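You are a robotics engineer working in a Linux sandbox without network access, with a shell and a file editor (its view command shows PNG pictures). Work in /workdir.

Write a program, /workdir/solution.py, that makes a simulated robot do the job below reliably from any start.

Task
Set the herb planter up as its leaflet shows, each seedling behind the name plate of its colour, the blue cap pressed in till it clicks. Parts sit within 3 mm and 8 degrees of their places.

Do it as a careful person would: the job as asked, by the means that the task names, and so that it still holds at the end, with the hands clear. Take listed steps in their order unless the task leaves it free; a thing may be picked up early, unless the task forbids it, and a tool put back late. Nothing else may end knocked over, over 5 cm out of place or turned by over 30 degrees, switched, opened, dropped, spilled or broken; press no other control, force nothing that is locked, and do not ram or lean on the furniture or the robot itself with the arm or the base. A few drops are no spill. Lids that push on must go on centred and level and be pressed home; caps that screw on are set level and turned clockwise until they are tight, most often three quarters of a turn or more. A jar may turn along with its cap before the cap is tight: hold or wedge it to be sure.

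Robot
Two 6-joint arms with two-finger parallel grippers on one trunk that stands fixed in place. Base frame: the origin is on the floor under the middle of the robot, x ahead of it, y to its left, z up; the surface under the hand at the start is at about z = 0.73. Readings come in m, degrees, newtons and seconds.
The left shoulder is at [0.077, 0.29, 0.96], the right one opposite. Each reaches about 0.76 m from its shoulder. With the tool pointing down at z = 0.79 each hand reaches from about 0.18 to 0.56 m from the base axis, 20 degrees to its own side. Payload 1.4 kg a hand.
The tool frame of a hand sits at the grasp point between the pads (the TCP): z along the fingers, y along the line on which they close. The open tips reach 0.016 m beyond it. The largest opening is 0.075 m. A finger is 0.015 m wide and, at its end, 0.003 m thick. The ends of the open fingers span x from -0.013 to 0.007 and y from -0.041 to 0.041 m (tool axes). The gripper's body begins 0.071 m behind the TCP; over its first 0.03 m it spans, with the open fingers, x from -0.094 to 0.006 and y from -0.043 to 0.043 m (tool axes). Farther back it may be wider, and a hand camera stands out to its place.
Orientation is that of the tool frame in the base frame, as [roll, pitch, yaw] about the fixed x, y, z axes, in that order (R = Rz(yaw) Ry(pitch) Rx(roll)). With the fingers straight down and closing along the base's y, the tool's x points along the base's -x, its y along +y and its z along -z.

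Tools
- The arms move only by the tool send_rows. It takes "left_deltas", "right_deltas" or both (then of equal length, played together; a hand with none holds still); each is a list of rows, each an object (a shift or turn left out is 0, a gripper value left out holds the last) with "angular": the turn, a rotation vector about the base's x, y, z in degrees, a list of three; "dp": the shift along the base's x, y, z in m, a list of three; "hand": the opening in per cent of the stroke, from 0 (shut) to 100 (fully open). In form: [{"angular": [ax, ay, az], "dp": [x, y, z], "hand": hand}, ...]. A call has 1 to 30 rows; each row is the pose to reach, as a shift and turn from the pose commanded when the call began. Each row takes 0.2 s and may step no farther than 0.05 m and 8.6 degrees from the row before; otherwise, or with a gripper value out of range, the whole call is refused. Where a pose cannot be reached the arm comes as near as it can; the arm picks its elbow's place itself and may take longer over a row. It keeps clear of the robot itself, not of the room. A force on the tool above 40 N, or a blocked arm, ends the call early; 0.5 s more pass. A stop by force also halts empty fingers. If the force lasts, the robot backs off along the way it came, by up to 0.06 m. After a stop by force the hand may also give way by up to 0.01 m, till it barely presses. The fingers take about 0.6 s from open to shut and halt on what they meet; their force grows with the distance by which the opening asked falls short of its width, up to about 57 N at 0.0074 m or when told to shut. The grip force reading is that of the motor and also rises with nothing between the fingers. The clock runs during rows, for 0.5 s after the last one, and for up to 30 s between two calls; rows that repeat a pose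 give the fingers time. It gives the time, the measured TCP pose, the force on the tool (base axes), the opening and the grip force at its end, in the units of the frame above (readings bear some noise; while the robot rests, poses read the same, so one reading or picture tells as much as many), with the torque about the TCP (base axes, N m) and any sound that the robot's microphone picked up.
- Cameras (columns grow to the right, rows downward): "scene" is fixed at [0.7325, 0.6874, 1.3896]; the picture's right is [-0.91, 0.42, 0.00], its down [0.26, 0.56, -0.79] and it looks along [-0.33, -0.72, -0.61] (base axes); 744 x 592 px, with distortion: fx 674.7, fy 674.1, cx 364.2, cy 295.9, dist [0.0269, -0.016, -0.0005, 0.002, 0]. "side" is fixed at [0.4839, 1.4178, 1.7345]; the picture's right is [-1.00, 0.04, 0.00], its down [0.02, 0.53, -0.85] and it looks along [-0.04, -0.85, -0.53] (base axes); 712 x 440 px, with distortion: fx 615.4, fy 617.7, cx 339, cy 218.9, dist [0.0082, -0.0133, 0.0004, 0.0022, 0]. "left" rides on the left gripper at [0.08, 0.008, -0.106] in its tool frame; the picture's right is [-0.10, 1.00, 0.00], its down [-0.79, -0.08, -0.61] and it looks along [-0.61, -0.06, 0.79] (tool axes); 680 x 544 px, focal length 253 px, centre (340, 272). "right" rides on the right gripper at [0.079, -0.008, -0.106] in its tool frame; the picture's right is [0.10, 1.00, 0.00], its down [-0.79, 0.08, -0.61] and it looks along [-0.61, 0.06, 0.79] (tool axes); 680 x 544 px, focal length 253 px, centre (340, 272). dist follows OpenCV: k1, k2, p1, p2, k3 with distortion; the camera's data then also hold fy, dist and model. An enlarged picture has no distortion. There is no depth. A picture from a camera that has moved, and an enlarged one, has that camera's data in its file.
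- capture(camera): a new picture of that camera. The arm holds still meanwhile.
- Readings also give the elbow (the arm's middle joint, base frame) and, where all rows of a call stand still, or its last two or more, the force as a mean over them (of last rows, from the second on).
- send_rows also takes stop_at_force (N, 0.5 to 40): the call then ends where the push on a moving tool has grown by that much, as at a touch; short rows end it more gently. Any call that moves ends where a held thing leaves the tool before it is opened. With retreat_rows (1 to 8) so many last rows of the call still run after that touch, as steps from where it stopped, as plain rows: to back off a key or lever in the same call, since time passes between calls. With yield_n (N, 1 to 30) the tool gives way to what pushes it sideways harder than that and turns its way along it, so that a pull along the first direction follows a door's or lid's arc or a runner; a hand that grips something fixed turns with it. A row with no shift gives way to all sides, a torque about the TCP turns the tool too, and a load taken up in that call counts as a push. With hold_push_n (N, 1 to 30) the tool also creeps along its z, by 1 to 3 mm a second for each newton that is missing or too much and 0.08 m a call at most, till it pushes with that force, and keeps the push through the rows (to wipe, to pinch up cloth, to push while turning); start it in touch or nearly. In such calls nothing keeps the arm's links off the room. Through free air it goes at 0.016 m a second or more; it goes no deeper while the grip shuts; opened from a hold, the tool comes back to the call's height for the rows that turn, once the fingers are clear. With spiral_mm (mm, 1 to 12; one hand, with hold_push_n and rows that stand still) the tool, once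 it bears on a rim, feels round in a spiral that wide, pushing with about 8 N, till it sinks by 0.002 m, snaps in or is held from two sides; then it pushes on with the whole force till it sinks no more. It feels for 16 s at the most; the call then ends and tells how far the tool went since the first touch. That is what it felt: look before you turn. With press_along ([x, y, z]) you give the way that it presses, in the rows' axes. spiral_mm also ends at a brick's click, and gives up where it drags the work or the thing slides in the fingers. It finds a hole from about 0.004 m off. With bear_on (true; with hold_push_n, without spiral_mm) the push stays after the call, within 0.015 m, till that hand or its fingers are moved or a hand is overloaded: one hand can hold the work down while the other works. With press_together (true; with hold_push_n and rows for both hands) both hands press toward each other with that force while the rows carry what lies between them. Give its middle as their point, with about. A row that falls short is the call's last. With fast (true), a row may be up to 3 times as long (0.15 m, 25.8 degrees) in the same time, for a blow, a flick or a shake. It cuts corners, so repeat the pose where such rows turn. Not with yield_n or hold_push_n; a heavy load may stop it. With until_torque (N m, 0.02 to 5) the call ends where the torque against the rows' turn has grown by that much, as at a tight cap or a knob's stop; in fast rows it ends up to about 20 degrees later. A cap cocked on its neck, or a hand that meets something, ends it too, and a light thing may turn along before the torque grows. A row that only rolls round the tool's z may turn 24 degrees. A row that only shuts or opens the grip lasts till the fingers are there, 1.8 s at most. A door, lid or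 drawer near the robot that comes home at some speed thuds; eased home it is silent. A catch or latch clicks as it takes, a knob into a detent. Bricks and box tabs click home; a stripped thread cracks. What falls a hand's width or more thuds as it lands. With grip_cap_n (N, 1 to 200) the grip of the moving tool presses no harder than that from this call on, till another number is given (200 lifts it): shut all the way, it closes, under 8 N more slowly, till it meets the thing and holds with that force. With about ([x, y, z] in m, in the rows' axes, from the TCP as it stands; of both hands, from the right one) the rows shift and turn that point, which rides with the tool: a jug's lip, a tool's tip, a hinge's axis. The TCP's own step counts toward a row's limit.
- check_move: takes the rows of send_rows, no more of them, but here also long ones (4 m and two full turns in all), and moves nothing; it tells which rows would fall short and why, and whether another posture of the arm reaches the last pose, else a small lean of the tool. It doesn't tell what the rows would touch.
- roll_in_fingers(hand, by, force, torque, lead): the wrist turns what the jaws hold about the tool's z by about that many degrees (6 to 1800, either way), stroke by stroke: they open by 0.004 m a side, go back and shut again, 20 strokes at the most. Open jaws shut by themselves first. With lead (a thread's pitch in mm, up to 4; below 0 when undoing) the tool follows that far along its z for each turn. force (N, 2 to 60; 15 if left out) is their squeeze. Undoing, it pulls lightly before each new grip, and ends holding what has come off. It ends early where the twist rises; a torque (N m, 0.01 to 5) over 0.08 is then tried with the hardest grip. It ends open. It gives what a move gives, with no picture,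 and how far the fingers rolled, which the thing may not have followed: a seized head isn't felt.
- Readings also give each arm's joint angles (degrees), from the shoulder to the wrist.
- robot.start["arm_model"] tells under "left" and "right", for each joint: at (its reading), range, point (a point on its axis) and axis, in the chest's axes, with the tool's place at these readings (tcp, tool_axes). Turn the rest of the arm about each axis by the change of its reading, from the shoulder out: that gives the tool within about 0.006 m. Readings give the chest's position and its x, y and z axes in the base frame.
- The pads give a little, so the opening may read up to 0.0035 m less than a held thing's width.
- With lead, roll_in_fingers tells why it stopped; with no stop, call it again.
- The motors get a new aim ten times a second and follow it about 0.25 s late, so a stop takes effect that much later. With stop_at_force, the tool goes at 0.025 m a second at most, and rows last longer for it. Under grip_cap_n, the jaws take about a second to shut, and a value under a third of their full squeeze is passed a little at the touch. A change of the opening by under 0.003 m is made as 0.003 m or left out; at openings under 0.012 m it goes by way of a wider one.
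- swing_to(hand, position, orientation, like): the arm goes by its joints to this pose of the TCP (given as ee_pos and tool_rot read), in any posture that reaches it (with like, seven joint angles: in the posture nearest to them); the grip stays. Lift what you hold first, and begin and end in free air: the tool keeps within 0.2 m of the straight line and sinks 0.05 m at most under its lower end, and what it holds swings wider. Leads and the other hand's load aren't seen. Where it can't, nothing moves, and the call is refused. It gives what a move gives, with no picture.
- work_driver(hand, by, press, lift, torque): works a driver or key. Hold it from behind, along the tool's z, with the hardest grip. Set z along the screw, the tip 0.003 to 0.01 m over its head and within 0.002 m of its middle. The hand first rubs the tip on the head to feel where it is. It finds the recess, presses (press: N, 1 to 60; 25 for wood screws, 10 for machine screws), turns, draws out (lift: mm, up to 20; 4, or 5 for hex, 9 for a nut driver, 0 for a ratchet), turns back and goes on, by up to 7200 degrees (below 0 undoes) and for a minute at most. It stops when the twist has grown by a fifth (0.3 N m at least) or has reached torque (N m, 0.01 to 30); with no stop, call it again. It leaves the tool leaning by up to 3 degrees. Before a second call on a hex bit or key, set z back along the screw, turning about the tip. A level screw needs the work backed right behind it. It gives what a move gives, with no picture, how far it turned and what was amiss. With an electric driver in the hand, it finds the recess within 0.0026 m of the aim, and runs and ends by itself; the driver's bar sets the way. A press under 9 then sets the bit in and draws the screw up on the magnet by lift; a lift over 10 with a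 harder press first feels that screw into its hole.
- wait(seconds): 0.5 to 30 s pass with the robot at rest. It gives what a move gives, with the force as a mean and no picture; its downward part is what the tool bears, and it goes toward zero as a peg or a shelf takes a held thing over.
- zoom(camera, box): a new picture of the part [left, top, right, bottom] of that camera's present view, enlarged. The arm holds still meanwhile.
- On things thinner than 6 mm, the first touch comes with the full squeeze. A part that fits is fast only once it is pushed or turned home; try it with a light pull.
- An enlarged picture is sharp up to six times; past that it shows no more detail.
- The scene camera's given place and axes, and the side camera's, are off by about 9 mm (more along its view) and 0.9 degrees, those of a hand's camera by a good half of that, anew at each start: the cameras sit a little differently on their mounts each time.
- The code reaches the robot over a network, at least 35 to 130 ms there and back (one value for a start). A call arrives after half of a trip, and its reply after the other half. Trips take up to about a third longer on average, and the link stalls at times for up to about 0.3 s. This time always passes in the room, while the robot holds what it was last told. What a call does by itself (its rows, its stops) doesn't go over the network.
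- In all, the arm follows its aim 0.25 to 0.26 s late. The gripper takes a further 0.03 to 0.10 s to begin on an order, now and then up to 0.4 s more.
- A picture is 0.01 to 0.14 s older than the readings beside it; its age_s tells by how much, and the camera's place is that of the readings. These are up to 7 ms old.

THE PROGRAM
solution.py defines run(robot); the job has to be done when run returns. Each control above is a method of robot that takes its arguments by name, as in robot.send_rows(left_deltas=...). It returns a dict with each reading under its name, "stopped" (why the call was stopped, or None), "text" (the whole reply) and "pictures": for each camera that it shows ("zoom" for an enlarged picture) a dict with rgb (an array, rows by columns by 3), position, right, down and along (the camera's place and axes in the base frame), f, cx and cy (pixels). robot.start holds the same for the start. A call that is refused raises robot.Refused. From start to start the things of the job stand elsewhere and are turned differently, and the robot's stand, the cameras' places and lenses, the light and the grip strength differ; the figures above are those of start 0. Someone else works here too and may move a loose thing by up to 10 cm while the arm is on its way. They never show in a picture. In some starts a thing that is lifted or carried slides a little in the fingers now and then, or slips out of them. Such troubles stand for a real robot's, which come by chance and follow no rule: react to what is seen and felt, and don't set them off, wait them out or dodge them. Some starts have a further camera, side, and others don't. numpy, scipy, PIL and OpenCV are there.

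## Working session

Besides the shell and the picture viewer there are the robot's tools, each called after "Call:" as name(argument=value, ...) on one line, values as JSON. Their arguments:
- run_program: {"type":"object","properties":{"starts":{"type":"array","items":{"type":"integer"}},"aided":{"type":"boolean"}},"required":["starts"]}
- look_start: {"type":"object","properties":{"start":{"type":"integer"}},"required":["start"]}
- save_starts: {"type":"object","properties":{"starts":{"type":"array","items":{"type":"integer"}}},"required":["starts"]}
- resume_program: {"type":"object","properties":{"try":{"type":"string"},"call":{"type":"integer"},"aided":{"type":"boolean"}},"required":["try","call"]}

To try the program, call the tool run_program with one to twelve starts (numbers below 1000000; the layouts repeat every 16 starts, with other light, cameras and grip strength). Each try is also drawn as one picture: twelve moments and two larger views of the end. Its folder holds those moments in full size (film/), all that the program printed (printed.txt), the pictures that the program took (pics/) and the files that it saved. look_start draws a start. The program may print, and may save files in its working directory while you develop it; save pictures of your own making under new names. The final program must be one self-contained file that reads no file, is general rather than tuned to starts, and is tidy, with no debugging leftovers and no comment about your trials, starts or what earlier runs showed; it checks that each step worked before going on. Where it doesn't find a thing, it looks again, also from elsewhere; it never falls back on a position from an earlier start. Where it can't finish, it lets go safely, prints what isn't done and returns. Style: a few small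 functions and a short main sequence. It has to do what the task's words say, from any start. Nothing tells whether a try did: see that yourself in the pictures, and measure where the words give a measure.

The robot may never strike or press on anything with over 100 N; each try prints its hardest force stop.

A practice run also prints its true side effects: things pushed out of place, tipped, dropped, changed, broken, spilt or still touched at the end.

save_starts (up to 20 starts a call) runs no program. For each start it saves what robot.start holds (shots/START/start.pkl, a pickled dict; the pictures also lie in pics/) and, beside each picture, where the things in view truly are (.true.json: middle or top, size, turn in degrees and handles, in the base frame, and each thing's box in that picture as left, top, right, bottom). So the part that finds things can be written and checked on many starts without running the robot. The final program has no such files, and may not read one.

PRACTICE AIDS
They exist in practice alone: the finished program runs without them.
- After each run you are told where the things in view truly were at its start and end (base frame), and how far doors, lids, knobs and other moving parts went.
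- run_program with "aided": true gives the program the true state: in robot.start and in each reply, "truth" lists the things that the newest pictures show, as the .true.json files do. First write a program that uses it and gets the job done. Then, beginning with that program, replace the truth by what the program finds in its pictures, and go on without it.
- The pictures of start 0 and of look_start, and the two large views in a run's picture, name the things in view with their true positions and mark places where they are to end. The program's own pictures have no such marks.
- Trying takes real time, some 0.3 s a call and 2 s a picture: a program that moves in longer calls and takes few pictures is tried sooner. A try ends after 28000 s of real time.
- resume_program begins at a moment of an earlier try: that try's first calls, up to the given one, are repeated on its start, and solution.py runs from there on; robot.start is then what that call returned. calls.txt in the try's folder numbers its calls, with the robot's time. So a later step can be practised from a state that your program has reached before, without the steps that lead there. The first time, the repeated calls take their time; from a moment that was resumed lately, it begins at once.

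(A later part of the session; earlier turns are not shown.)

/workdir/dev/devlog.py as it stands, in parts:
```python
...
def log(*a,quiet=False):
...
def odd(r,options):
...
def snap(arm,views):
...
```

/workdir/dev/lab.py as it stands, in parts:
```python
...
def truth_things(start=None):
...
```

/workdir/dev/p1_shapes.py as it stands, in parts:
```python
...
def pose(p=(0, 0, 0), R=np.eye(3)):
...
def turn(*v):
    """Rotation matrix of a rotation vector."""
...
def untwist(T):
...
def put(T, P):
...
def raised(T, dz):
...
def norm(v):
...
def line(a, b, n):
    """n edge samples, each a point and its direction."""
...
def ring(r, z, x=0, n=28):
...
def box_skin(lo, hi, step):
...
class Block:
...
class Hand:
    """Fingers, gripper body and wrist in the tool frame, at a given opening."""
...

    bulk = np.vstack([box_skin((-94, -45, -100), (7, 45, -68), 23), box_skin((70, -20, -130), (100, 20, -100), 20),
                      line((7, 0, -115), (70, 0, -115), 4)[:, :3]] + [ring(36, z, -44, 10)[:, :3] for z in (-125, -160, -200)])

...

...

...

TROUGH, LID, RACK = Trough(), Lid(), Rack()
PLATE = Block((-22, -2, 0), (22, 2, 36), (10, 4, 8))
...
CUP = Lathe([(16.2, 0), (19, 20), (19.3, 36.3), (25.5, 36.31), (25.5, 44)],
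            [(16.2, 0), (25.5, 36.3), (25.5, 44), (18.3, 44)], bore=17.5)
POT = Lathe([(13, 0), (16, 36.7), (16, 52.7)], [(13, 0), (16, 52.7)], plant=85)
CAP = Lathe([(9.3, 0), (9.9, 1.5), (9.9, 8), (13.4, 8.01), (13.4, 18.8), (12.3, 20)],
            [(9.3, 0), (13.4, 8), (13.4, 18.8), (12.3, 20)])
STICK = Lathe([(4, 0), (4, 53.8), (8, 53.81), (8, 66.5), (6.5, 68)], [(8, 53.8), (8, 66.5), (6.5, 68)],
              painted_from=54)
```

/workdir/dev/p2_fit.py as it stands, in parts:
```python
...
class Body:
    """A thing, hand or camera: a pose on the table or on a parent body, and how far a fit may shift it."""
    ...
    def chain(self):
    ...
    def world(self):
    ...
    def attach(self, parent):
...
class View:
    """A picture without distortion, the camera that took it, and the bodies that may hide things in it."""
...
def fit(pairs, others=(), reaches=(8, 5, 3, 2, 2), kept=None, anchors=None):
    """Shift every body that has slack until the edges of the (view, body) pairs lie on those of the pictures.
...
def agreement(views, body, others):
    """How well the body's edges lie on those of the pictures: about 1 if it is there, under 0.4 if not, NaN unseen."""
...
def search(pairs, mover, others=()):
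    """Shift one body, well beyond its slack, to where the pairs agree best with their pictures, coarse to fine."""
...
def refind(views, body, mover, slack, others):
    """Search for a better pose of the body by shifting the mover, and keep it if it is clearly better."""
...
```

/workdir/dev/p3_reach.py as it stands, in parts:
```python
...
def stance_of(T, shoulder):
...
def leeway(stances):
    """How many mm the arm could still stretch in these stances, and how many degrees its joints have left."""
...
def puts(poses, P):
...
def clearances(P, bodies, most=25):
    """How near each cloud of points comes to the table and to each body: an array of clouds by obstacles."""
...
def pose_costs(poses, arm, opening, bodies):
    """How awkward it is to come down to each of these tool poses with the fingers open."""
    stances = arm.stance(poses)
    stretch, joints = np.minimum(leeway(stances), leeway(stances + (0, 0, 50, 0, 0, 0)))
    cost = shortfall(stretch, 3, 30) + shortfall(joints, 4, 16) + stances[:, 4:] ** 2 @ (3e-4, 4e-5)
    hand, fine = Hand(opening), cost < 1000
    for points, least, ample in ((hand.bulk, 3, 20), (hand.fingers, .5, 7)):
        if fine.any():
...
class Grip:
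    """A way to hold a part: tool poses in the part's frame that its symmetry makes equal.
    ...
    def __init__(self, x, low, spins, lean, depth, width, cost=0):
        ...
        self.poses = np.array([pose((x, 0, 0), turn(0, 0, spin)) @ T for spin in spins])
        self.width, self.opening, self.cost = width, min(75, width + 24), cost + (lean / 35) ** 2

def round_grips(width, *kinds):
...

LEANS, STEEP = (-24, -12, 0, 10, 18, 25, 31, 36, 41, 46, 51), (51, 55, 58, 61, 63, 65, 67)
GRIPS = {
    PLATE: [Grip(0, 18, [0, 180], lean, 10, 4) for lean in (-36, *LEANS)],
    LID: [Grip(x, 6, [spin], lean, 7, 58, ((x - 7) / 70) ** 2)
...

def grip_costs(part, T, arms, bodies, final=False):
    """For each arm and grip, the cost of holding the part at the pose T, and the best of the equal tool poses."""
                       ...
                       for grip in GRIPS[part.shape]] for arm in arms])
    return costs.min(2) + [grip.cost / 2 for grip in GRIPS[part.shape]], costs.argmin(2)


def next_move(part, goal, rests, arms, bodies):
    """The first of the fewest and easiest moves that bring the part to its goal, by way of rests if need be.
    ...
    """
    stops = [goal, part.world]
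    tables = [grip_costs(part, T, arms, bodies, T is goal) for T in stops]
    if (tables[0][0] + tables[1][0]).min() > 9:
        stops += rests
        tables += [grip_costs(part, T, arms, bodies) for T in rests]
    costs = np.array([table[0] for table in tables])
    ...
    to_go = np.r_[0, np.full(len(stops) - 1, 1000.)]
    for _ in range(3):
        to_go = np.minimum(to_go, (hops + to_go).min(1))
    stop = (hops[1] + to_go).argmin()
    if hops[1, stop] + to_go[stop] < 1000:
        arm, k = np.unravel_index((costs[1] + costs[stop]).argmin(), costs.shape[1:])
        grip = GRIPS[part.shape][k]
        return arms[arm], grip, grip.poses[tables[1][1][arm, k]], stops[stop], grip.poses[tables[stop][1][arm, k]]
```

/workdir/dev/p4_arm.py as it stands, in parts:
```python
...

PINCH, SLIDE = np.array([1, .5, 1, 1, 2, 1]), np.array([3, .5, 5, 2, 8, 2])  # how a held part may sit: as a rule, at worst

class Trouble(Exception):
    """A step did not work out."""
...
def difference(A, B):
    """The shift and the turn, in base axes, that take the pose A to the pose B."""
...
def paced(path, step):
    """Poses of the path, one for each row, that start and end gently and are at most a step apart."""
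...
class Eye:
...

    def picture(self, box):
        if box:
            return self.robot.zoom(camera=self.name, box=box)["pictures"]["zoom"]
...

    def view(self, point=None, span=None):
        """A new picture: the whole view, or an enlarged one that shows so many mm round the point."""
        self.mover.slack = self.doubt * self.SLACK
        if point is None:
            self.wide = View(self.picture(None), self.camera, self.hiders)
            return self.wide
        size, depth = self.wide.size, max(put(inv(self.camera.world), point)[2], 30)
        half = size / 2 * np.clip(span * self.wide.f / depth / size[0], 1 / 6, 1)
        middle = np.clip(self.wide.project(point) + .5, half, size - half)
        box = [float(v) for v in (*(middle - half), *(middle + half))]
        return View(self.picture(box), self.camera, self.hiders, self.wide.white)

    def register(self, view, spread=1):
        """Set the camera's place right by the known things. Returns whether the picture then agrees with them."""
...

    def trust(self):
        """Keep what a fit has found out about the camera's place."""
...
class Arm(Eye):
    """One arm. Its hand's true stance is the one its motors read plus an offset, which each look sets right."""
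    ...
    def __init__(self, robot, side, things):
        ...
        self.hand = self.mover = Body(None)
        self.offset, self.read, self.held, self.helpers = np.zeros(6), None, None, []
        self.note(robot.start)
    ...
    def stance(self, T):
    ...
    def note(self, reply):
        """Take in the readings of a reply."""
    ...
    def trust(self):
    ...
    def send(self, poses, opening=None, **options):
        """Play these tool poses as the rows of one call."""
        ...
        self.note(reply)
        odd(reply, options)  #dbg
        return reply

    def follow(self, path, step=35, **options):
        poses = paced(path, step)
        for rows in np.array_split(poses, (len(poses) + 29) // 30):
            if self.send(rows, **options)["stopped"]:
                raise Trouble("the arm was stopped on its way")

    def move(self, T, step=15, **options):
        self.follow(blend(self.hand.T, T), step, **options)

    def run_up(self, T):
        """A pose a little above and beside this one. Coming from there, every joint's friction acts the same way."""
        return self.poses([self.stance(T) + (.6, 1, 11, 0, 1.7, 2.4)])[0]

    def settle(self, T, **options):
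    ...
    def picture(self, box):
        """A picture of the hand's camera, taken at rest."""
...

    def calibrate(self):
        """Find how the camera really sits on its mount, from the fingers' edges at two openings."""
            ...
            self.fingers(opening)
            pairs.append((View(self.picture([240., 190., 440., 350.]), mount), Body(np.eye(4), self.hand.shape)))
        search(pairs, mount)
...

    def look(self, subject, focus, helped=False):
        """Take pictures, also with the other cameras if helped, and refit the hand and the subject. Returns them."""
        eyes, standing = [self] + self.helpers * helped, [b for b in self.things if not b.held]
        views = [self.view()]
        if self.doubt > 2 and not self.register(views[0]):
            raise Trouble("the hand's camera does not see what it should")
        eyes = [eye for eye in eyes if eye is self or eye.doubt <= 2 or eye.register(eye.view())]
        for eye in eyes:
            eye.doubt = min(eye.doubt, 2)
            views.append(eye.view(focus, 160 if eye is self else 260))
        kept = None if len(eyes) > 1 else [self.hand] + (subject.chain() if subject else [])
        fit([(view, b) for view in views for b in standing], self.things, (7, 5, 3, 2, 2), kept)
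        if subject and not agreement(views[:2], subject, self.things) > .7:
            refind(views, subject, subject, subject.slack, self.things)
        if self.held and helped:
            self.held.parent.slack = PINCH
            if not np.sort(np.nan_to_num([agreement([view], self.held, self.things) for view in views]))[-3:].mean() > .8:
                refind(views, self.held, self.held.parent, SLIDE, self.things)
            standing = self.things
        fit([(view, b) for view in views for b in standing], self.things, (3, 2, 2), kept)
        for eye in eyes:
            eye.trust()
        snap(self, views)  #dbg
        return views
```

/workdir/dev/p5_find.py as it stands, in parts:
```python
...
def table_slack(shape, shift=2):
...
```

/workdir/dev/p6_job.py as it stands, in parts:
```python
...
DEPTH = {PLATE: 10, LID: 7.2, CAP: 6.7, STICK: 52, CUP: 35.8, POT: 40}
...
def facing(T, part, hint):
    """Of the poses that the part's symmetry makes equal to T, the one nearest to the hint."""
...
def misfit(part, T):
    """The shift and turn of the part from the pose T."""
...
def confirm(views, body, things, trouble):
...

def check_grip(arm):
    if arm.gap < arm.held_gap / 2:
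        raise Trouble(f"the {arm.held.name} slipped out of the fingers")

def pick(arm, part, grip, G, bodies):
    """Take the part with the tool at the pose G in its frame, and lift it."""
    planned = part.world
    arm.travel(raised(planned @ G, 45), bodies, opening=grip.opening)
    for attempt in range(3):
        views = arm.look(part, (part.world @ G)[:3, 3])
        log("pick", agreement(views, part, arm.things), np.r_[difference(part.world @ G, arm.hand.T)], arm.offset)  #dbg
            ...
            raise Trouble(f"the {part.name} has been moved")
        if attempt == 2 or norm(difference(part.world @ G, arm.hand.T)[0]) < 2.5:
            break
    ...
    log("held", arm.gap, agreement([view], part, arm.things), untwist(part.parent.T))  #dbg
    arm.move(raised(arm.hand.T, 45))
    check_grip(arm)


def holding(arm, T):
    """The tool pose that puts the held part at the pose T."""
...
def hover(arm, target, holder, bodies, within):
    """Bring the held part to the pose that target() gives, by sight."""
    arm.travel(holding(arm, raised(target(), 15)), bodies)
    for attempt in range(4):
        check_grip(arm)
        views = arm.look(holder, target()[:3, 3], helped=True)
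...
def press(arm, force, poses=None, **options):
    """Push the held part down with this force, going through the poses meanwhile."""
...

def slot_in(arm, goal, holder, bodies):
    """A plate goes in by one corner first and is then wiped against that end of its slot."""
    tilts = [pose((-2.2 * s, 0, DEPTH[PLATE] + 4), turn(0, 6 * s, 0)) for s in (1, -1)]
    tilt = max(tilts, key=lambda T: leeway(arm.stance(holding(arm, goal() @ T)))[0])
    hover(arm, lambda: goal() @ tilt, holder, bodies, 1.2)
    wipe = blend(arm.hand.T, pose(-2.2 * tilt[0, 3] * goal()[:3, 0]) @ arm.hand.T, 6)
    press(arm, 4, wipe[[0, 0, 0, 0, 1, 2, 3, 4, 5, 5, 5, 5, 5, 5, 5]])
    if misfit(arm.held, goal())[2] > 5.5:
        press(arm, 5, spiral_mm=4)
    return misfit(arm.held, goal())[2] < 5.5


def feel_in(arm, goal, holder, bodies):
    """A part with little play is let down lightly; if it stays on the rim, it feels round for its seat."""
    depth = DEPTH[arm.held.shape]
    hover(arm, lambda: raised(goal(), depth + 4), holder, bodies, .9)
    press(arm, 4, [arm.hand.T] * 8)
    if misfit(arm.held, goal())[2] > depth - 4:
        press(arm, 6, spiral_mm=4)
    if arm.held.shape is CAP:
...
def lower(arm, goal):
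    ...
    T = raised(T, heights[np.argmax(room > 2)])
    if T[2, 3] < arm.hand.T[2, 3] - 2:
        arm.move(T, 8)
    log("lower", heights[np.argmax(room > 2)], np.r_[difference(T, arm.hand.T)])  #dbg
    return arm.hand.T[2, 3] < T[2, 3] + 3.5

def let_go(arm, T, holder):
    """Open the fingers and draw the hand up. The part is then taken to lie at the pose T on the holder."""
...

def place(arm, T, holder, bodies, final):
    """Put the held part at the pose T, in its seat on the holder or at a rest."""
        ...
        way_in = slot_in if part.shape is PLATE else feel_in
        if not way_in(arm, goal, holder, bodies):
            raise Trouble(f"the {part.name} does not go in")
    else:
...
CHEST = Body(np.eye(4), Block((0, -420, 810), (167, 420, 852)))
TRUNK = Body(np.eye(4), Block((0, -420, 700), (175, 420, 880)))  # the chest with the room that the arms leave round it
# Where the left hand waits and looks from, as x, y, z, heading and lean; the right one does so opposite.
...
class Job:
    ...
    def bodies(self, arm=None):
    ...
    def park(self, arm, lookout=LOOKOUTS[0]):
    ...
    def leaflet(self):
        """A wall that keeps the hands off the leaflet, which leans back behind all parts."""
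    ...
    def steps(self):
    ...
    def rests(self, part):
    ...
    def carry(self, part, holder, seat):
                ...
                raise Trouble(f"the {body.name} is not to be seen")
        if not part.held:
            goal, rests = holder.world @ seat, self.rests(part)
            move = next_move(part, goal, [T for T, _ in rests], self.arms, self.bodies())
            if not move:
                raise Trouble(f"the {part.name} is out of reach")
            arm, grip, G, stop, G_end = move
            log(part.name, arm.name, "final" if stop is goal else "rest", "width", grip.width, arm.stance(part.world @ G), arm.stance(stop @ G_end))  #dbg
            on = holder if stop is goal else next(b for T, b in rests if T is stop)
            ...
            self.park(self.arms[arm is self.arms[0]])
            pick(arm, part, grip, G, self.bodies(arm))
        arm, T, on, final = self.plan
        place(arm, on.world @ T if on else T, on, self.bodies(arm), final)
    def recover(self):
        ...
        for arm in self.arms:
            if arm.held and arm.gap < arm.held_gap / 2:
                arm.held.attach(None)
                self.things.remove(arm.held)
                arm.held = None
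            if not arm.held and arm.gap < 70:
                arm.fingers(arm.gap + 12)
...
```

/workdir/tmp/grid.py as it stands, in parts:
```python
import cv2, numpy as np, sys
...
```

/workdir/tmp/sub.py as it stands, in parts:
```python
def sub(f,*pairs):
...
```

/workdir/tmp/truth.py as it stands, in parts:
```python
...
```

```bash
cd /workdir; grep "^\[2[3-5] \|^\[5[2-7] " runs/022_start13/log.txt | grep -v "find\|---" | cut -c1-165 | cut -d' ' -f1,3- | sed 's/  */ /g'; grep -n "" runs/022_start13/calls.txt | sed -n '140,175p' | cut -d: -f2 | cut -d' ' -f1,2,4- | tr '\n' ';'; python3 tmp/grid.py tmp/g.jpg 1 runs/022_start13/o054.jpg runs/022_start13/o055.jpg
```

```text
[23 placed [ 98. 104. 89. 70. 100.] [ 0.8 0.4 -0.3 -0.1 -0.1 -0.2]
[23 lid right rest width 58 [ 14.9 518.5 -33.7 155.6 -7.7 -14.3] [ 35.8 485. 21.1 175.1 25.6 84.7]
[24 pick 0.91 [-1.9 -0.6 54. 0.1 0.1 -0.5] [-0. -3.3 -1.3 -0. -1.1 -4.6]
[25 pick 1.08 [ 0.1 -0.1 -2.4 0.2 0.6 -0.1] [-0.1 0.2 -1.7 0.7 -1.4 -4.5]
[25 held 57.40 1.07 [-0.6 0.5 -0.2 -0.3 -0.1 -0.1]
[25 ! stopped in row 6 (right hand): the held thing left the tool; the commanded pose is now the measured one stopped in row 6 (right hand): the held thing l
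[25 TROUBLE the arm was stopped on its way
[52 placed [100. 105. 103. 99. 98.] [ 0.2 0.1 0.4 -0.5 0.5 -0. ]
[52 cup 1 left final width 51.40 [-21.7 595.3 -61.4 113.1 2.8 7.6] [-30. 400.9 -26.6 113.1 -2. 5.4]
[52 moving (array([ 0.8, -0.8, 1.9]), array([-0.2, -0.3, 0.1]))
[53 pick 0.99 [ 2.2 9.2 44.4 0.2 -0.2 -1.8] [ 1.1 8.4 -8.3 4.6 1.4 -5.4]
[54 pick 0.95 [-4.5 2.4 -2. 0.6 0.9 -0.2] [ 1.1 7.3 -8. 4.5 1.3 -5.4]
[54 moving (array([ 1.5, -0.6, 2.2]), array([-0.3, -0.4, -0.1]))
[55 pick 0.82 [-3.1 1.3 -6. -0.2 0.1 0.3] [ 1.1 7.3 -9.1 4.7 1.3 -5.3]
[55 held 47.20 0.30 [ 0. -0.7 0.1 -0.3 -0.1 1. ]
[55 register left False 0 3 [-10.5 7.8 -9.2 3.1 -4.5 3.1]
[55 register left False 0 3 [-14.1 15.4 -11. 5.6 -3.2 3. ]
[55 register left False 1 3 [ 2. 1.1 0.3 -0.2 -1.1 0.5]
[55 register left True 1 2 [-24.3 11.1 -17.7 4. -1.1 0.4]
[56 hover [ 16.7 2.7 59.5 -9.6 -20.1 -3.1] 0.80 [62. 68. 17. 20. 10.] [ -5.9 -1.5 -1.3 -1. -21.4 1.8]
[56 register left False 0 5 [-2.2 1.6 -1.2 -0.1 1.9 -0.6]
[56 register left False 2 7 [14.2 -1.7 9.5 -3.3 1.3 0.6]
[56 register left False 1 5 [-0.6 1.5 -0.5 -0.1 0.3 -0.5]
[56 register left False 3 7 [13.9 -1.5 5.2 -2.9 2.9 1.1]
[56 TROUBLE the hand's camera does not see what it should
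[56 register left False 2 14 [ 3. -0.7 -0.1 0.6 -0.2 1.6]
[56 register left True 14 14 [16.9 6.7 19.1 -2.7 7.1 0.2]
140 189.4 send_rows;141 190.7 send_rows;142 191.9 send_rows;143 193.7 send_rows;144 193.8 capture;145 194.3 zoom;146 194.4 zoom;147 194.4 zoom;148 194.5 zoom;149 203.1 send_rows;150 203.2 capture;151 203.4 zoom;152 206.3 send_rows;153 206.4 capture;154 206.5 zoom;155 208.0 send_rows;156 208.1 zoom;157 210.2 send_rows;158 211.4 send_rows;159 212.5 send_rows;160 214.3 send_rows;161 217.7 send_rows;162 217.8 zoom;163 217.9 zoom;164 218.0 zoom;165 218.1 zoom;166 241.7 send_rows;167 241.8 capture;168 242.0 zoom;169 244.8 send_rows;170 244.9 capture;171 244.9 zoom;172 247.4 send_rows;173 247.5 capture;174 247.6 zoom;175 248.9 send_rows;
```

View /workdir/tmp/g.jpg

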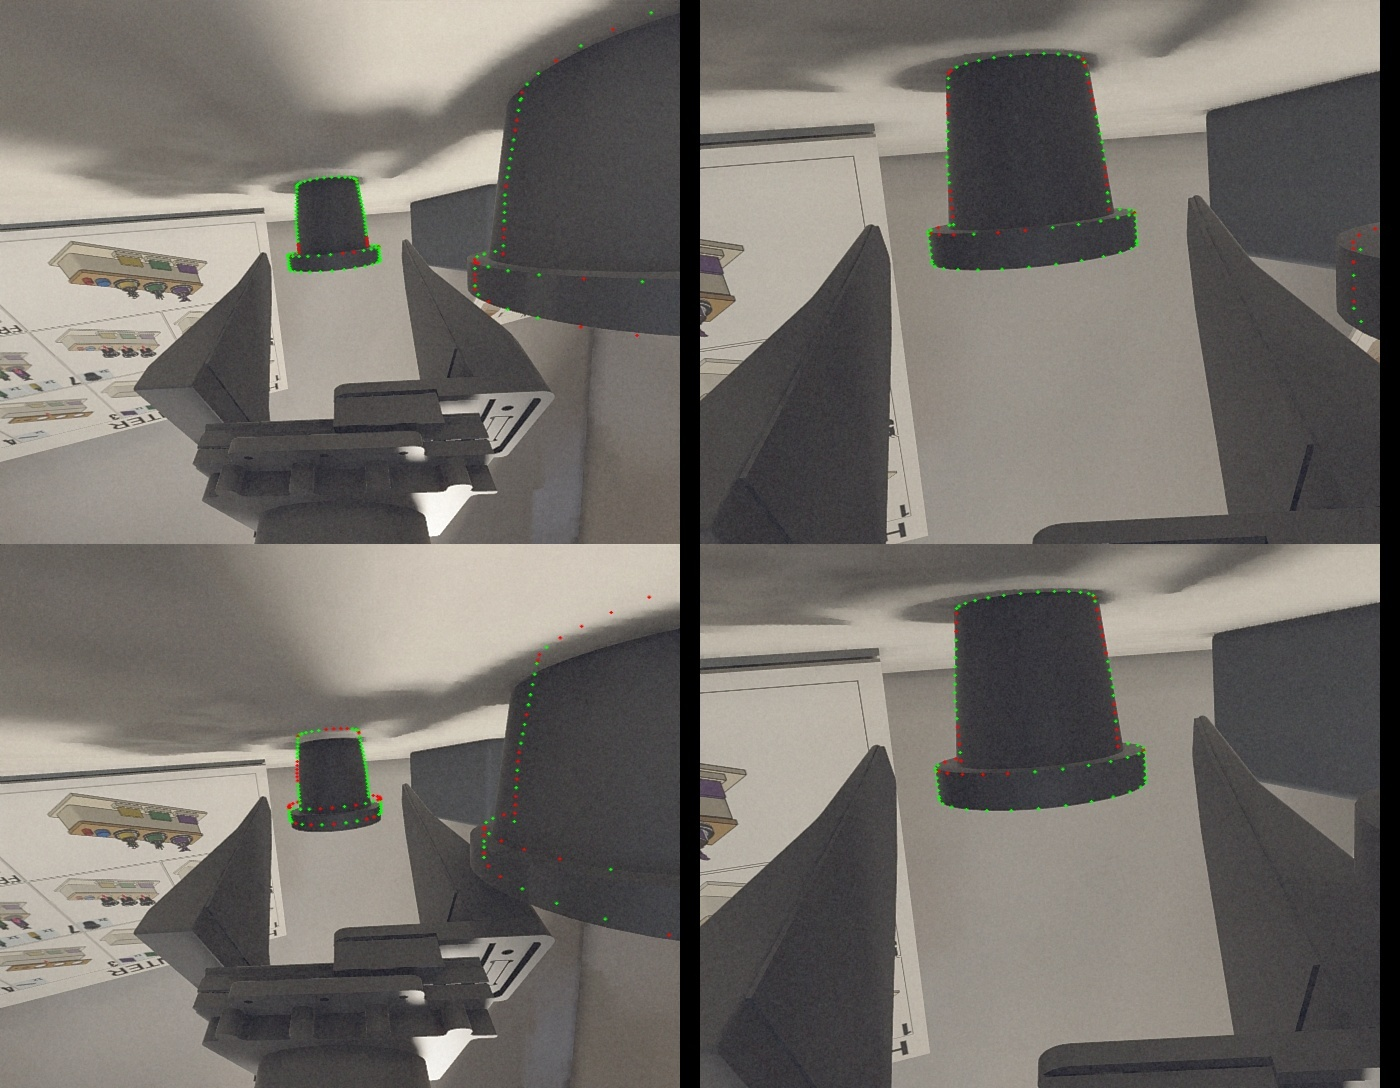

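```bash
cd /workdir; grep "press\|TROUBLE\|placed" runs/022_start8/log.txt | cut -c1-100 | cut -d' ' -f1,3- | sed 's/  */ /g' | head -17; python3 - <<'E'
import sys; sys.path.insert(0,'tmp')
from sub import *
cut('p4_arm.py','    def register(self','    def trust(self','''    def register(self, view, spread=1, others=()):
        """Set the camera's place right by the known things, and by the held one in other cameras' views.

        Returns whether the pictures then agree with them.
        """
        pairs, T = [(view, b) for b in self.things if not b.held], self.mover.T
        pairs += [(other, b) for other in others for b in self.things if self.mover in b.chain()]
        for attempt in (1, 1.7, .5):
            self.mover.T, self.mover.slack = T, self.SLACK * self.doubt * spread * attempt
            search(pairs, self.mover, self.things)
            fit(pairs, self.things, (5, 3, 2), [self.mover])
            scores = np.array([agreement([v], b, self.things) for v, b in pairs])
            good = (scores > .6).sum() >= np.clip((scores >= 0).sum() / 2, 1, 4)
            log("register", self.name, good, (scores > .6).sum(), (scores >= 0).sum(), untwist(inv(T) @ self.mover.T), quiet=good and attempt == 1)  #dbg
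            if good:
                break
        self.mover.T, self.mover.slack = self.mover.T if good else T, self.SLACK * self.doubt
        return good

''')
cut('p4_arm.py','    def follow(self','    def move(self','''    def follow(self, path, step=35, **options):
        poses, goal = paced(path, step), path[-1]
        for _ in range(12):
            reply = self.send(poses[:30], **options)
            shift, spin = difference(poses[:30][-1], self.hand.T)
            if reply["stopped"] or norm(shift) > 40 or norm(spin) > 15:
                break
            if len(poses) <= 30:
                return
            poses = paced(np.array([self.hand.T, *poses[30:]]), step)
        raise Trouble("the arm did not get where it was sent")

''')
sub('p4_arm.py',("poses, goal = paced(path, step), path[-1]","poses = paced(path, step)"),
('''        odd(reply, options)  #dbg
        return reply
''','''        odd(reply, options)  #dbg
        self.still = False
        if self.held and (self.gap < self.held_gap / 2 or "left the tool" in str(reply["stopped"])):
            part, self.held = self.held, None
            part.attach(None)
            self.things.remove(part)
            raise Trouble(f"the {part.name} slipped out of the fingers")
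        return reply
'''),
("self.offset, self.read, self.held, self.helpers = np.zeros(6), None, None, []","self.offset, self.read, self.still, self.held, self.helpers = np.zeros(6), None, True, None, []"))
cut('p4_arm.py','    def picture(self, box):\n        """A picture of the hand','    def calibrate','''    def view(self, point=None, span=None):
        """As for any camera, once the arm has come to rest."""
        for _ in range(8):
            if not self.still:
                before = self.read
                self.note(self.robot.wait(seconds=.5))
                self.still = norm(difference(before, self.read)[0]) < .35
                log("moving", np.r_[difference(before, self.read)], quiet=self.still)  #dbg
        return super().view(point, span)

''')
sub('p4_arm.py',("pairs.append((View(self.picture([240., 190., 440., 350.]), mount)","pairs.append((View(self.picture([240., 190., 440., 350.]), mount)"))
cut('p4_arm.py','    def look(self',None,'''    def look(self, subject, focus, helped=False):
        """Take pictures, also with the other cameras if helped, and refit the hand and the subject. Returns them."""
        things, held = self.things, self.held
        helpers = [eye for eye in self.helpers * helped if eye.doubt <= 2 or eye.register(eye.view())]
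        views = [self.view(), self.view(focus, 160)]
        if held and not agreement(views, held, things) > .7:
            refind(views, held, held.parent, SLIDE, things)
        for eye in helpers:
            eye.doubt = min(eye.doubt, 2)
            views.append(eye.view(focus, 260))
        if self.doubt > 2 and not self.register(views[0], 1, views[2:]):
            raise Trouble("the hand's camera does not see what it should")
        self.hand.slack = min(self.doubt, 2) * self.SLACK
        kept = None if helpers else [self.hand] + (subject.chain() if subject else [])
        fit([(view, b) for view in views for b in things if not b.held], things, (7, 5, 3, 2, 2), kept)
        if subject and not agreement(views[:2], subject, things) > .7:
            refind(views, subject, subject, subject.slack, things)
        if held and not np.sort(np.nan_to_num([agreement([view], held, things) for view in views]))[-3:].mean() > .8:
            refind(views, held, held.parent, SLIDE, things)
        fit([(view, b) for view in views for b in things], things, (3, 2, 2), kept)
        for eye in [self] + helpers:
            eye.trust()
        snap(self, views)  #dbg
        return views
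''')
sub('p4_arm.py',("np.array([3, .5, 5, 2, 8, 2])","np.array([3, .5, 5, 2, 10, 2])"))
sub('p3_reach.py',("PLATE: [Grip(0, 18, [0, 180], lean, 10, 4) for lean in (-36, *LEANS)],","PLATE: [Grip(0, 18, [spin], lean, 10, 4) for spin in (0, 180) for lean in (-36, *LEANS)],"))
cut('p6_job.py','def check_grip','def pick','')
sub('p6_job.py',("    arm.move(raised(arm.hand.T, 45))\n    check_grip(arm)\n","    part.parent.slack = PINCH\n    arm.move(raised(arm.hand.T, 45))\n"),("        check_grip(arm)\n",""),
('''            if arm.held and arm.gap < arm.held_gap / 2:
                arm.held.attach(None)
                self.things.remove(arm.held)
                arm.held = None
''',''),
("goal, rests = holder.world @ seat, self.rests(part)","goal, rests = facing(holder.world @ seat, part, part.world), self.rests(part)"),
("    for attempt in range(3):\n        views = arm.look(part, (part","    for attempt in range(4):\n        views = arm.look(part, (part"),("if attempt == 2 or norm(difference","if attempt == 3 or norm(difference"))
cut('p6_job.py','def slot_in','def feel_in','''def slot_in(arm, goal, holder, bodies):
    """A plate goes in by one corner first and is then wiped against that end of its slot."""
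    tilts = [pose((-2.2 * s, 0, DEPTH[PLATE] + 5), turn(0, 6 * s, 0)) for s in (1, -1)]
    tilt = max(tilts, key=lambda T: leeway(arm.stance(holding(arm, goal() @ T)))[0])
    hover(arm, lambda: goal() @ tilt, holder, bodies, 1.2)
    press(arm, 4, [arm.hand.T] * 8)
    for _ in range(3):
        _, across, height = untwist(inv(goal()) @ arm.held.world)[:3]
        if height > DEPTH[PLATE] - .5:
            way = np.outer(np.interp(range(24), (0, 5, 15, 20), (0, 4.5, -4.5, 0)), -np.sign(across) * goal()[:3, 1])
        elif height > 5:
            way = np.outer(np.interp(range(14), (0, 9), (0, 8)), -np.sign(tilt[0, 3]) * goal()[:3, 0])
        else:
            break
        press(arm, 4, [pose(shift) @ arm.hand.T for shift in way])
    return misfit(arm.held, goal())[2] <= 5


''')
sub('p6_job.py',('''    if T[2, 3] < arm.hand.T[2, 3] - 2:
        arm.move(T, 8)
''','''    for _ in range(3):
        if arm.hand.T[2, 3] > T[2, 3] + 2.5:
            arm.move(T, 8)
'''),("return arm.hand.T[2, 3] < T[2, 3] + 3.5","return arm.hand.T[2, 3] < T[2, 3] + 8"),
('''        if not way_in(arm, goal, holder, bodies):
            raise''','''        if not any(way_in(arm, goal, holder, bodies) for _ in range(3)):
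            raise'''))
E
cat > tmp/t_plan3.py <<'E'
import sys; sys.path[:0]=['/workdir/dev','/workdir/tmp']
import os; os.chdir('/workdir/tmp/'+sys.argv.pop(1))
from lab import *
from truth import start
class R: pass
for s in map(int,sys.argv[1:]):
    r=R(); r.start=start(s); Arm.calibrate=lambda self:None; job=Job(r); B=truth_things(s)
    if not any(b.shape is TROUGH for b in B):
        import json; B.append(Body(pose({1:(0,0,0)}.get(0,(0,0,0))),TROUGH,name='trough',colour='cream'))
        ref=truth_things(11); j0=[t for t in __import__('truth').truth(11) if 'plum' in t['name']][0]; j1=[t for t in __import__('truth').truth(s) if 'plum' in t['name']][0]
        B[-1].T=pose(1000*(np.array(j1['centre'])-j0['centre']))@[b for b in ref if b.shape is TROUGH][0].T
    for b in job.kit.values():
        c=[x for x in B if x.shape is b.shape and x.colour==b.colour]
        if c: B.remove(c[0]); b.T=c[0].T; job.things.append(b)
    job.walls.append(job.leaflet()); out=[]
    for a,sg in zip(job.arms,(1,-1)): a.hand.T=pose((335,sg*320,1030),turn(0,0,-45*sg)@turn(0,144,0))
    for part,holder,seat in job.steps():
        txt=''
        for _ in range(4):
            if part not in job.things: txt='?'; break
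            goal=facing(holder.world@seat,part,part.world); rests=job.rests(part); m=next_move(part,goal,[T for T,_ in rests],job.arms,job.bodies())
            if not m: txt+='NONE'; part.T=goal; break
            a,g,G,stop,Ge=m; st=np.array([a.stance(part.world@G),a.stance(stop@Ge)]); txt+=f'{a.name[0]}{leeway(st)[0].min():.0f}'; part.T=stop@Ge@inv(G)
            if stop is goal: break
        out.append(txt)
    print(s,' '.join(out),flush=True)
E
export OMP_NUM_THREADS=1 OPENBLAS_NUM_THREADS=1; time (python3 tmp/t_plan3.py a 0 1 2 3 4 5 6 7 > tmp/a/out.txt 2>&1 &  python3 tmp/t_plan3.py b 8 9 10 11 12 13 14 15 > tmp/b/out.txt 2>&1; wait); cat tmp/[ab]/out.txt
```

```text
[7 press 4 {} [-0.6 -1.1 7.7 -0.6 6.6 0.2] [3.5, -2.9, 6.1] 
[7 press 5 {'spiral_mm': 4} [-2.7 -0. 7.4 -0.3 6.6 0.7] [-2.7, 1.8, 6.0] the left tool wen
[7 TROUBLE the basil plate does not go in
[10 press 4 {} [-0.2 -0.8 12.5 -0.1 6.5 0.6] [3.3, -3.5, 5.7] 
[10 press 5 {'spiral_mm': 4} [-1.6 -0.7 8. 0.4 6.8 0.7] [-5.5, 4.9, 1.7] the left tool we
[10 TROUBLE the basil plate does not go in
[13 press 4 {} [-0.4 -1.7 7.4 -0. 7. 0.3] [3.2, -2.8, 7.2] 
[13 press 5 {'spiral_mm': 4} [-2.4 -0.5 7. 0.5 6.8 0.4] [3.1, -1.5, 7.7] the left tool we
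[13 TROUBLE the basil plate does not go in
[16 press 4 {} [-1.1 -1.7 7.2 -0.1 6.4 0.9] [1.4, -2.2, 8.0] 
[16 press 5 {'spiral_mm': 4} [-3.5 -0.8 7.4 0.7 6.2 0.7] [3.9, -1.2, 8.1] the left tool we
[16 TROUBLE the basil plate does not go in
[20 press 4 {} [ 0.6 -1.6 7.5 0.1 6.6 0.5] [2.7, -1.8, 7.1] 
[20 press 5 {'spiral_mm': 4} [ 3.1 -2.3 2.6 -0.5 7.2 0.8] [2.7, -6.2, 6.9] the left tool we
[21 placed [ 91. 98. 103. 98. 104.] [-0.3 0.2 -0.3 -0.5 -0.1 -0.7]
[27 press 4 {} [-0.1 0.6 1.4 -0. -7.1 0.1] [-0.7, 1.7, 8.2] 
[28 placed [102. 107. 77. 103. 98.] [ 0.4 0.6 -0.5 0.1 0. -0.4]
0 l35 l41 r58 r29 NONE r101 l42 l47 l5 l40 r41 r67
1 l41 l48 l50 l38l45 r35 r35 l79 l67 l59 r32 r18 r47
2 l35 l41 r36 r62 r85 r101 l36 l32 l8 l36 r41 r67
3 l51 l41 l43 l42 r36 l27 l80 l54 l22 r26 r5 r46
4 r51 r35 r39 l42 r45 r36 l45 l49 r53 r34 r13 r41
5 r39 r32 r34 l37 r45 r45 l63 l47 l32 r18 NONE r45
6 l35 l41 r60 r44 NONE r101 r37 l44 l7 l56 r41 r67
7 l85 l72 r48 r10r45 r65 r51 l58 l48 l43 r50 r61 r74
8 r45 r59 r111 l38 r62 r94 l47 l52 r42 r58 r53 r55
9 l39 l56 l35 l52 r47 l54 l96 l81 l51 l35 r40 r53
10 l52 l41 l43 l28l36 r36 l35 l80 l54 l51 r17 NONE r47
11 l48 l48 l61 l12 r48 l42 l82 l92 l40 r39 r24 r54
12 l70 r48 l35 l52 r47 l54 l87 l41 l54 l47 r46 r55
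13 l35 l41 r39 r44r33 r73 r101 l42 l38 NONE l45 r41 r67
14 l39 l41 l42 l25l35 r36 r32 l80 l53 l46 r16 NONE r47
15 l46 l41 r63 r33 r70 r101 l42 l45 NONE l55 r41 r67
real	1m12.739s
user	1m52.701s
sys	0m0.667s
```

```bash
cd /workdir
python3 - <<'E'
import sys; sys.path.insert(0,'tmp')
from sub import *
sub('p1_shapes.py',('''box_skin((70, -20, -130), (100, 20, -100), 20),
''','''line((7, 0, -115), (70, 0, -115), 4)[:, :3],
'''),('''                      line((7, 0, -115), (70, 0, -115), 4)[:, :3]] + [ring(36''','''                      put(pose((87, 0, -116), turn(0, -37.6, 0)), box_skin((-12, -20, -12), (12, 20, 12), 20))]
                     + [ring(36'''))
cut('p3_reach.py','LEANS, STEEP =','def grip_costs','''LEANS, STEEP = (-36, -24, -12, 0, 10, 18, 25, 31, 36, 41, 46, 51), range(54, 73, 2)
GRIPS = {
    PLATE: [Grip(0, 18, [spin], lean, 10, 4) for spin in (0, 180) for lean in LEANS],
    LID: [Grip(x, 6, [spin], lean, 7, 58, ((x - 7) / 70) ** 2)
          for x in (-100, -60, -25, 7, 40, 70, 105) for spin in (0, 180) for lean in LEANS]
    + [Grip(x, 6, [spin], lean, 7, 22, 1 + (x / 55) ** 2) for x in (-124, -60, 4) for spin in (90, 270) for lean in LEANS],
    CUP: round_grips(51.4, (32, 9, 0, LEANS), (38, 6, 5, LEANS), *steep_kinds(32, 35, 38)),
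    POT: round_grips(32, (37, 9, 0, LEANS), (43, 7, 4, LEANS), *steep_kinds(38, 42, 46)),
    CAP: round_grips(27, (10, 6, 0, LEANS), (11, 5, 2, STEEP)),
    STICK: round_grips(16, (57, 7, 0, LEANS), (57, 5, 2, STEEP)),
}
DROP = {CUP: 7, POT: 7}  # these are let go so far above their seats, as the fingers reach below their rims


''')
sub('p3_reach.py',('''LEANS, STEEP = (-36''','''def steep_kinds(*lows):
    """Grips for a part at the edge of the reach. Those that stop short of its middle only serve to draw it nearer."""
    return [(low, depth, k + (9 - depth) ** 2 / 12, STEEP) for k, low in enumerate(lows) for depth in (9, 5, 1, -3)]


LEANS, STEEP = (-36'''),
("self.width, self.opening, self.cost = width, min(75, width + 24), cost + (lean / 35) ** 2","self.width, self.opening, self.cost, self.firm = width, min(75, width + 24), cost + (lean / 35) ** 2, depth > 3"),
("return costs.min(2) + [grip.cost / 2 for grip in GRIPS[part.shape]], costs.argmin(2)","return costs.min(2) + [grip.cost / 2 + 1000 * (final and not grip.firm) for grip in GRIPS[part.shape]], costs.argmin(2)"),
("    stances = arm.stance(poses)\n","    stances = stance_of(poses, arm.shoulder)\n"),
("np.minimum(leeway(stances), leeway(stances + (0, 0, 50, 0, 0, 0)))","np.minimum(leeway(stances), leeway(stances + (0, -2, 50, 0, 0, 0)))"),
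("((hand.bulk, 3, 20),","((hand.bulk, 2, 20),"))
sub('p6_job.py',("Block((0, -420, 700), (175, 420, 880))","Block((0, -420, 700), (170, 420, 872))"))
s=open('tmp/t_plan3.py').read()
s=s.replace("txt+=f'{a.name[0]}{leeway(st)[0].min():.0f}'","txt+=f'{a.name[0]}{leeway(st)[0].min():.0f}'+(f'(p{st[0,3]:.0f},c{g.cost:.0f},z{(put(part.world@G,Hand(50).bulk)[:,2].min()-730):.0f})' if st[0,3]<125 else '')")
open('tmp/t_plan3.py','w').write(s)
E
export OMP_NUM_THREADS=1 OPENBLAS_NUM_THREADS=1; time (python3 tmp/t_plan3.py a 0 5 6 10 > tmp/a/out.txt 2>&1 &  python3 tmp/t_plan3.py b 13 14 15 3 > tmp/b/out.txt 2>&1; wait); cat tmp/[ab]/out.txt
```

```text
0 l35 l41 r58 r29 r75 r101 l42 l47 l11(p122,c4,z18) l40 r41 r67
5 r39 r32 r34 l37 r45 r32 l63 r38 l26 r18 NONE r45
6 l35 l41 r60 r44 r84 r101 r37 l44 l7(p116,c5,z10) l30 r41 r67
10 l52 l41 l43 l23l36 r36 l35 l42 l54 l51 r21 r9(p122,c3,z27) r47
13 l35 l41 r39 r44r33 r73 r101 l42 l38 NONE l40 r41 r67
14 l39 l41 l42 l25l35 r36 l40 l80 l53 l46 r16 r13(p120,c5,z25) r47
15 l46 l41 r63 r33 r73 r101 l42 l45 l5(p114,c18,z4)l30 l29 r41 r67
3 l51 l41 l43 l42 r36 l27 l80 l54 l22(p122,c3,z21) r22 r4(p116,c4,z14) r46
real	1m22.456s
user	2m25.741s
sys	0m0.332s
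```

```bash
cd /workdir; cat > tmp/t_far.py <<'E'
import sys; sys.path[:0]=['/workdir/dev','/workdir/tmp']
from lab import *
for s,shape,sh in ((5,POT,(60,-300,960)),(13,CUP,(60,300,960))):
    B=truth_things(s); b=max([x for x in B if x.shape is shape],key=lambda x:norm(x.T[:2,3]-sh[:2])); print(s,b.T[:3,3],norm(b.T[:2,3]-sh[:2]))
    others=[x for x in B if x is not b]
    for low,depth in ((46,5),(46,1),(46,-3)) if shape is POT else ((35,5),(38,5),(38,1),(38,-3)):
        row=[]
        for lean in range(62,75,2):
            g=Grip(0,low,range(0,360,3),lean,depth,32); P=b.T@g.poses; st=stance_of(P,np.array(sh,float)); k=leeway(st)[0].argmax()
            c=clearances(puts(P[k:k+1],Hand(g.opening).bulk),others)[0]; row.append(f'{lean}: s{leeway(st)[0][k]:.0f} t{c[0]:.0f} o{c[1:].min():.0f}')
        print(low,depth,' | '.join(row))
E
python3 tmp/t_far.py
```

```text
5 [ 786. -102.  730.] 752.5157805654311
46 5 62: s-16 t23 o15 | 64: s-11 t18 o13 | 66: s-6 t12 o12 | 68: s-2 t6 o12 | 70: s2 t1 o12 | 72: s5 t-5 o12 | 74: s8 t-10 o12
46 1 62: s-13 t23 o15 | 64: s-8 t18 o12 | 66: s-3 t12 o12 | 68: s1 t6 o12 | 70: s5 t1 o12 | 72: s9 t-5 o12 | 74: s12 t-10 o12
46 -3 62: s-10 t23 o15 | 64: s-5 t18 o12 | 66: s-0 t12 o12 | 68: s4 t6 o12 | 70: s8 t1 o13 | 72: s12 t-5 o13 | 74: s15 t-10 o12
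13 [747.  19. 730.] 742.246589753028
35 5 62: s-6 t12 o10 | 64: s-1 t7 o8 | 66: s3 t1 o9 | 68: s7 t-5 o8 | 70: s11 t-10 o9 | 72: s14 t-16 o8 | 74: s17 t-21 o8
38 5 62: s-6 t15 o11 | 64: s-1 t10 o9 | 66: s3 t4 o9 | 68: s7 t-2 o9 | 70: s11 t-7 o9 | 72: s15 t-13 o8 | 74: s18 t-18 o8
38 1 62: s-3 t15 o10 | 64: s2 t10 o8 | 66: s6 t4 o8 | 68: s11 t-2 o8 | 70: s15 t-7 o7 | 72: s18 t-13 o7 | 74: s21 t-18 o7
38 -3 62: s-0 t15 o9 | 64: s5 t10 o7 | 66: s10 t4 o6 | 68: s14 t-2 o6 | 70: s18 t-7 o6 | 72: s21 t-13 o6 | 74: s24 t-18 o5
```

```bash
cd /workdir; python3 - <<'E'
import sys; sys.path.insert(0,'tmp')
from sub import *
cut('p3_reach.py','def steep_kinds','LEANS, STEEP =','''def reaching_grips(width, lows):
    """Grips that only have to draw a part nearer, from the edge of the reach. Some stop short of its middle."""
    return [Grip(0, low, range(-18, 19, 6), lean, depth, width, k + (9 - depth) ** 2 / 25)
            for k, low in enumerate(lows) for depth in (7, 4, 1, -2, -4) for lean in range(58, 73, 2)]


''')
sub('p3_reach.py',("range(54, 73, 2)","(54, 57, 60, 62, 64)"),("*steep_kinds(32, 35, 38)","(32, 9, 0, STEEP), (35, 6, 2, STEEP)"),("*steep_kinds(38, 42, 46)","(37, 9, 0, STEEP), (41, 6, 2, STEEP)"),
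("self.width, self.opening, self.cost, self.firm = width, min(75, width + 24), cost + (lean / 35) ** 2, depth > 3","self.width, self.opening, self.cost = width, min(75, width + 24), cost + (lean / 35) ** 2"),
("DROP = {","REACHING = {CUP: reaching_grips(51.4, (32, 35, 38)), POT: reaching_grips(32, (39, 43, 46))}\nDROP = {"))
cut('p3_reach.py','def grip_costs','def next_move','''def grip_costs(part, T, arms, bodies, grips, final=False):
    """For each arm and grip, the cost of holding the part at the pose T, and the best of the equal tool poses."""
    T = raised(T, DROP.get(part.shape, 0) * final)
    bodies = [b for b in bodies if b is not part] + [Body(T, part.shape)]
    costs = np.array([[pose_costs(T @ grip.poses, arm, grip.width + 12 if final else grip.opening, bodies)
                       for grip in grips] for arm in arms])
    return costs.min(2) + [grip.cost / 2 for grip in grips], costs.argmin(2)


''')
sub('p3_reach.py',("    stops = [goal, part.world]\n    tables = [grip_costs(part, T, arms, bodies, T is goal) for T in stops]","    stops, grips = [goal, part.world], GRIPS[part.shape]\n    tables = [grip_costs(part, T, arms, bodies, grips, T is goal) for T in stops]"),
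("[grip_costs(part, T, arms, bodies) for T in rests]","[grip_costs(part, T, arms, bodies, grips) for T in rests]"),("grip = GRIPS[part.shape][k]","grip = grips[k]"))
s=open('dev/p3_reach.py').read()
s+='''

def nearing_move(part, arms, bodies):
    """For a part at the edge of the reach: the arm, grip and tool pose that draw it nearer, and the shift. Else None."""
    arm = min(arms, key=lambda arm: norm(part.world[:2, 3] - arm.shoulder[:2]))
    out = np.r_[part.world[:2, 3] - arm.shoulder[:2], 0]
    if norm(out) > 722 and part.shape in REACHING and part.world[2, 2] > .9:
        T, grips = pose(part.world[:3, 3], turn(0, 0, np.degrees(np.arctan2(out[1], out[0])))), REACHING[part.shape]
        costs, spins = grip_costs(part, T, [arm], bodies, grips)
        k, others = costs.argmin(), [b for b in bodies if b is not part]
        G = grips[k].poses[spins[0, k]]
        points = put(T, np.vstack([part.shape.skin, put(G, Hand(grips[k].opening).skin)]))
        for way in (45, 35, 25, 15):
            shifts = np.outer(np.linspace(0, -way, 6), out / norm(out))
            if costs.min() < 1000 and clearances(points + shifts[:, None], others)[:, 1:].min() > 4:
                return arm, grips[k], inv(part.world) @ T @ G, shifts[-1]
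'''
open('dev/p3_reach.py','w').write(s)
sub('p6_job.py',('''def pick(arm, part, grip, G, bodies):
    """Take the part with the tool at the pose G in its frame, and lift it."""''','''def grasp(arm, part, grip, G, bodies):
    """Take hold of the part with the tool at the pose G in its frame."""'''),
("    part.parent.slack = PINCH\n    arm.move(raised(arm.hand.T, 45))\n","    part.parent.slack = PINCH\n"),
('''def place(arm''','''def draw_near(arm, part, grip, G, shift, bodies):
    """Shift a far part toward the shoulder, barely off the table."""
    grasp(arm, part, grip, G, bodies)
    start, end, T = arm.hand.T, pose(shift) @ arm.hand.T, pose(shift) @ part.world
    arm.follow(np.array([start, raised(start, 7), raised(end, 7), raised(end, 1)]), 8)
    let_go(arm, pose((*T[:2, 3], TABLE)), None)
    part.slack = table_slack(part.shape, 6)
    confirm(arm.look(part, T[:3, 3], helped=True), part, arm.things, "is not where it was put")
    part.slack = table_slack(part.shape)


def place(arm'''),
('''        if not part.held:
            goal''','''        if not part.held:
            move = nearing_move(part, self.arms, self.bodies())
            if move:
                log(part.name, "draw near", move[0].name, move[0].stance(part.world @ move[2]), move[1].cost, move[3])  #dbg
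                self.park(self.arms[move[0] is self.arms[0]])
                return draw_near(move[0], part, *move[1:], self.bodies(move[0]))
            goal'''),
("            pick(arm, part, grip, G, self.bodies(arm))\n","            grasp(arm, part, grip, G, self.bodies(arm))\n            arm.move(raised(arm.hand.T, 45))\n"))
s=open('tmp/t_plan3.py').read()
s=s.replace("            goal=facing","""            m=nearing_move(part,job.arms,job.bodies())
            if m: a,g,G,sh=m; st=a.stance(part.world@G); txt+=f'[near {norm(sh):.0f} p{st[3]:.0f} s{leeway(st)[0]:.0f} c{g.cost:.0f} z{(put(part.world@G,Hand(50).bulk)[:,2].min()-730):.0f}]'; part.T=pose(sh)@part.T; continue
            goal=facing""")
open('tmp/t_plan3.py','w').write(s)
E
export OMP_NUM_THREADS=1 OPENBLAS_NUM_THREADS=1; time (python3 tmp/t_plan3.py a 0 5 6 10 > tmp/a/out.txt 2>&1 &  python3 tmp/t_plan3.py b 13 14 15 3 > tmp/b/out.txt 2>&1; wait); cat tmp/[ab]/out.txt
```

```text
0 l35 l41 r58 r29 r75 r101 l42 l47 l11(p122,c3,z15) l40 r41 r67
5 r39 r32 r34 l37 r45 r32 l63 r38 l26 r18 NONE r45
6 l35 l41 r60 r44 r84 r101 r37 l44 [near 45 p118 s6 c5 z12]l24 l30 r41 r67
10 l52 l41 l43 l23l36 r36 l35 l42 l54 l51 r17 r7(p123,c3,z29) r47
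13 l35 l41 r39 r44r33 r73 r101 l42 l38 [near 45 p114 s3 c7 z4]l23(p122,c3,z15) l40 r41 r67
14 l39 l41 l42 l25l35 r36 l40 l80 l53 l46 r16 r13(p120,c5,z24) r47
15 l46 l41 r63 r33 r73 r101 l42 l45 [near 45 p114 s5 c10 z4]l26(p120,c3,z15) l29 r41 r67
3 l51 l41 l43 l42 r36 l27 l80 l54 l19(p123,c3,z24) r22 r6(p116,c5,z13) r46
real	0m31.619s
user	0m54.447s
sys	0m0.269s
```

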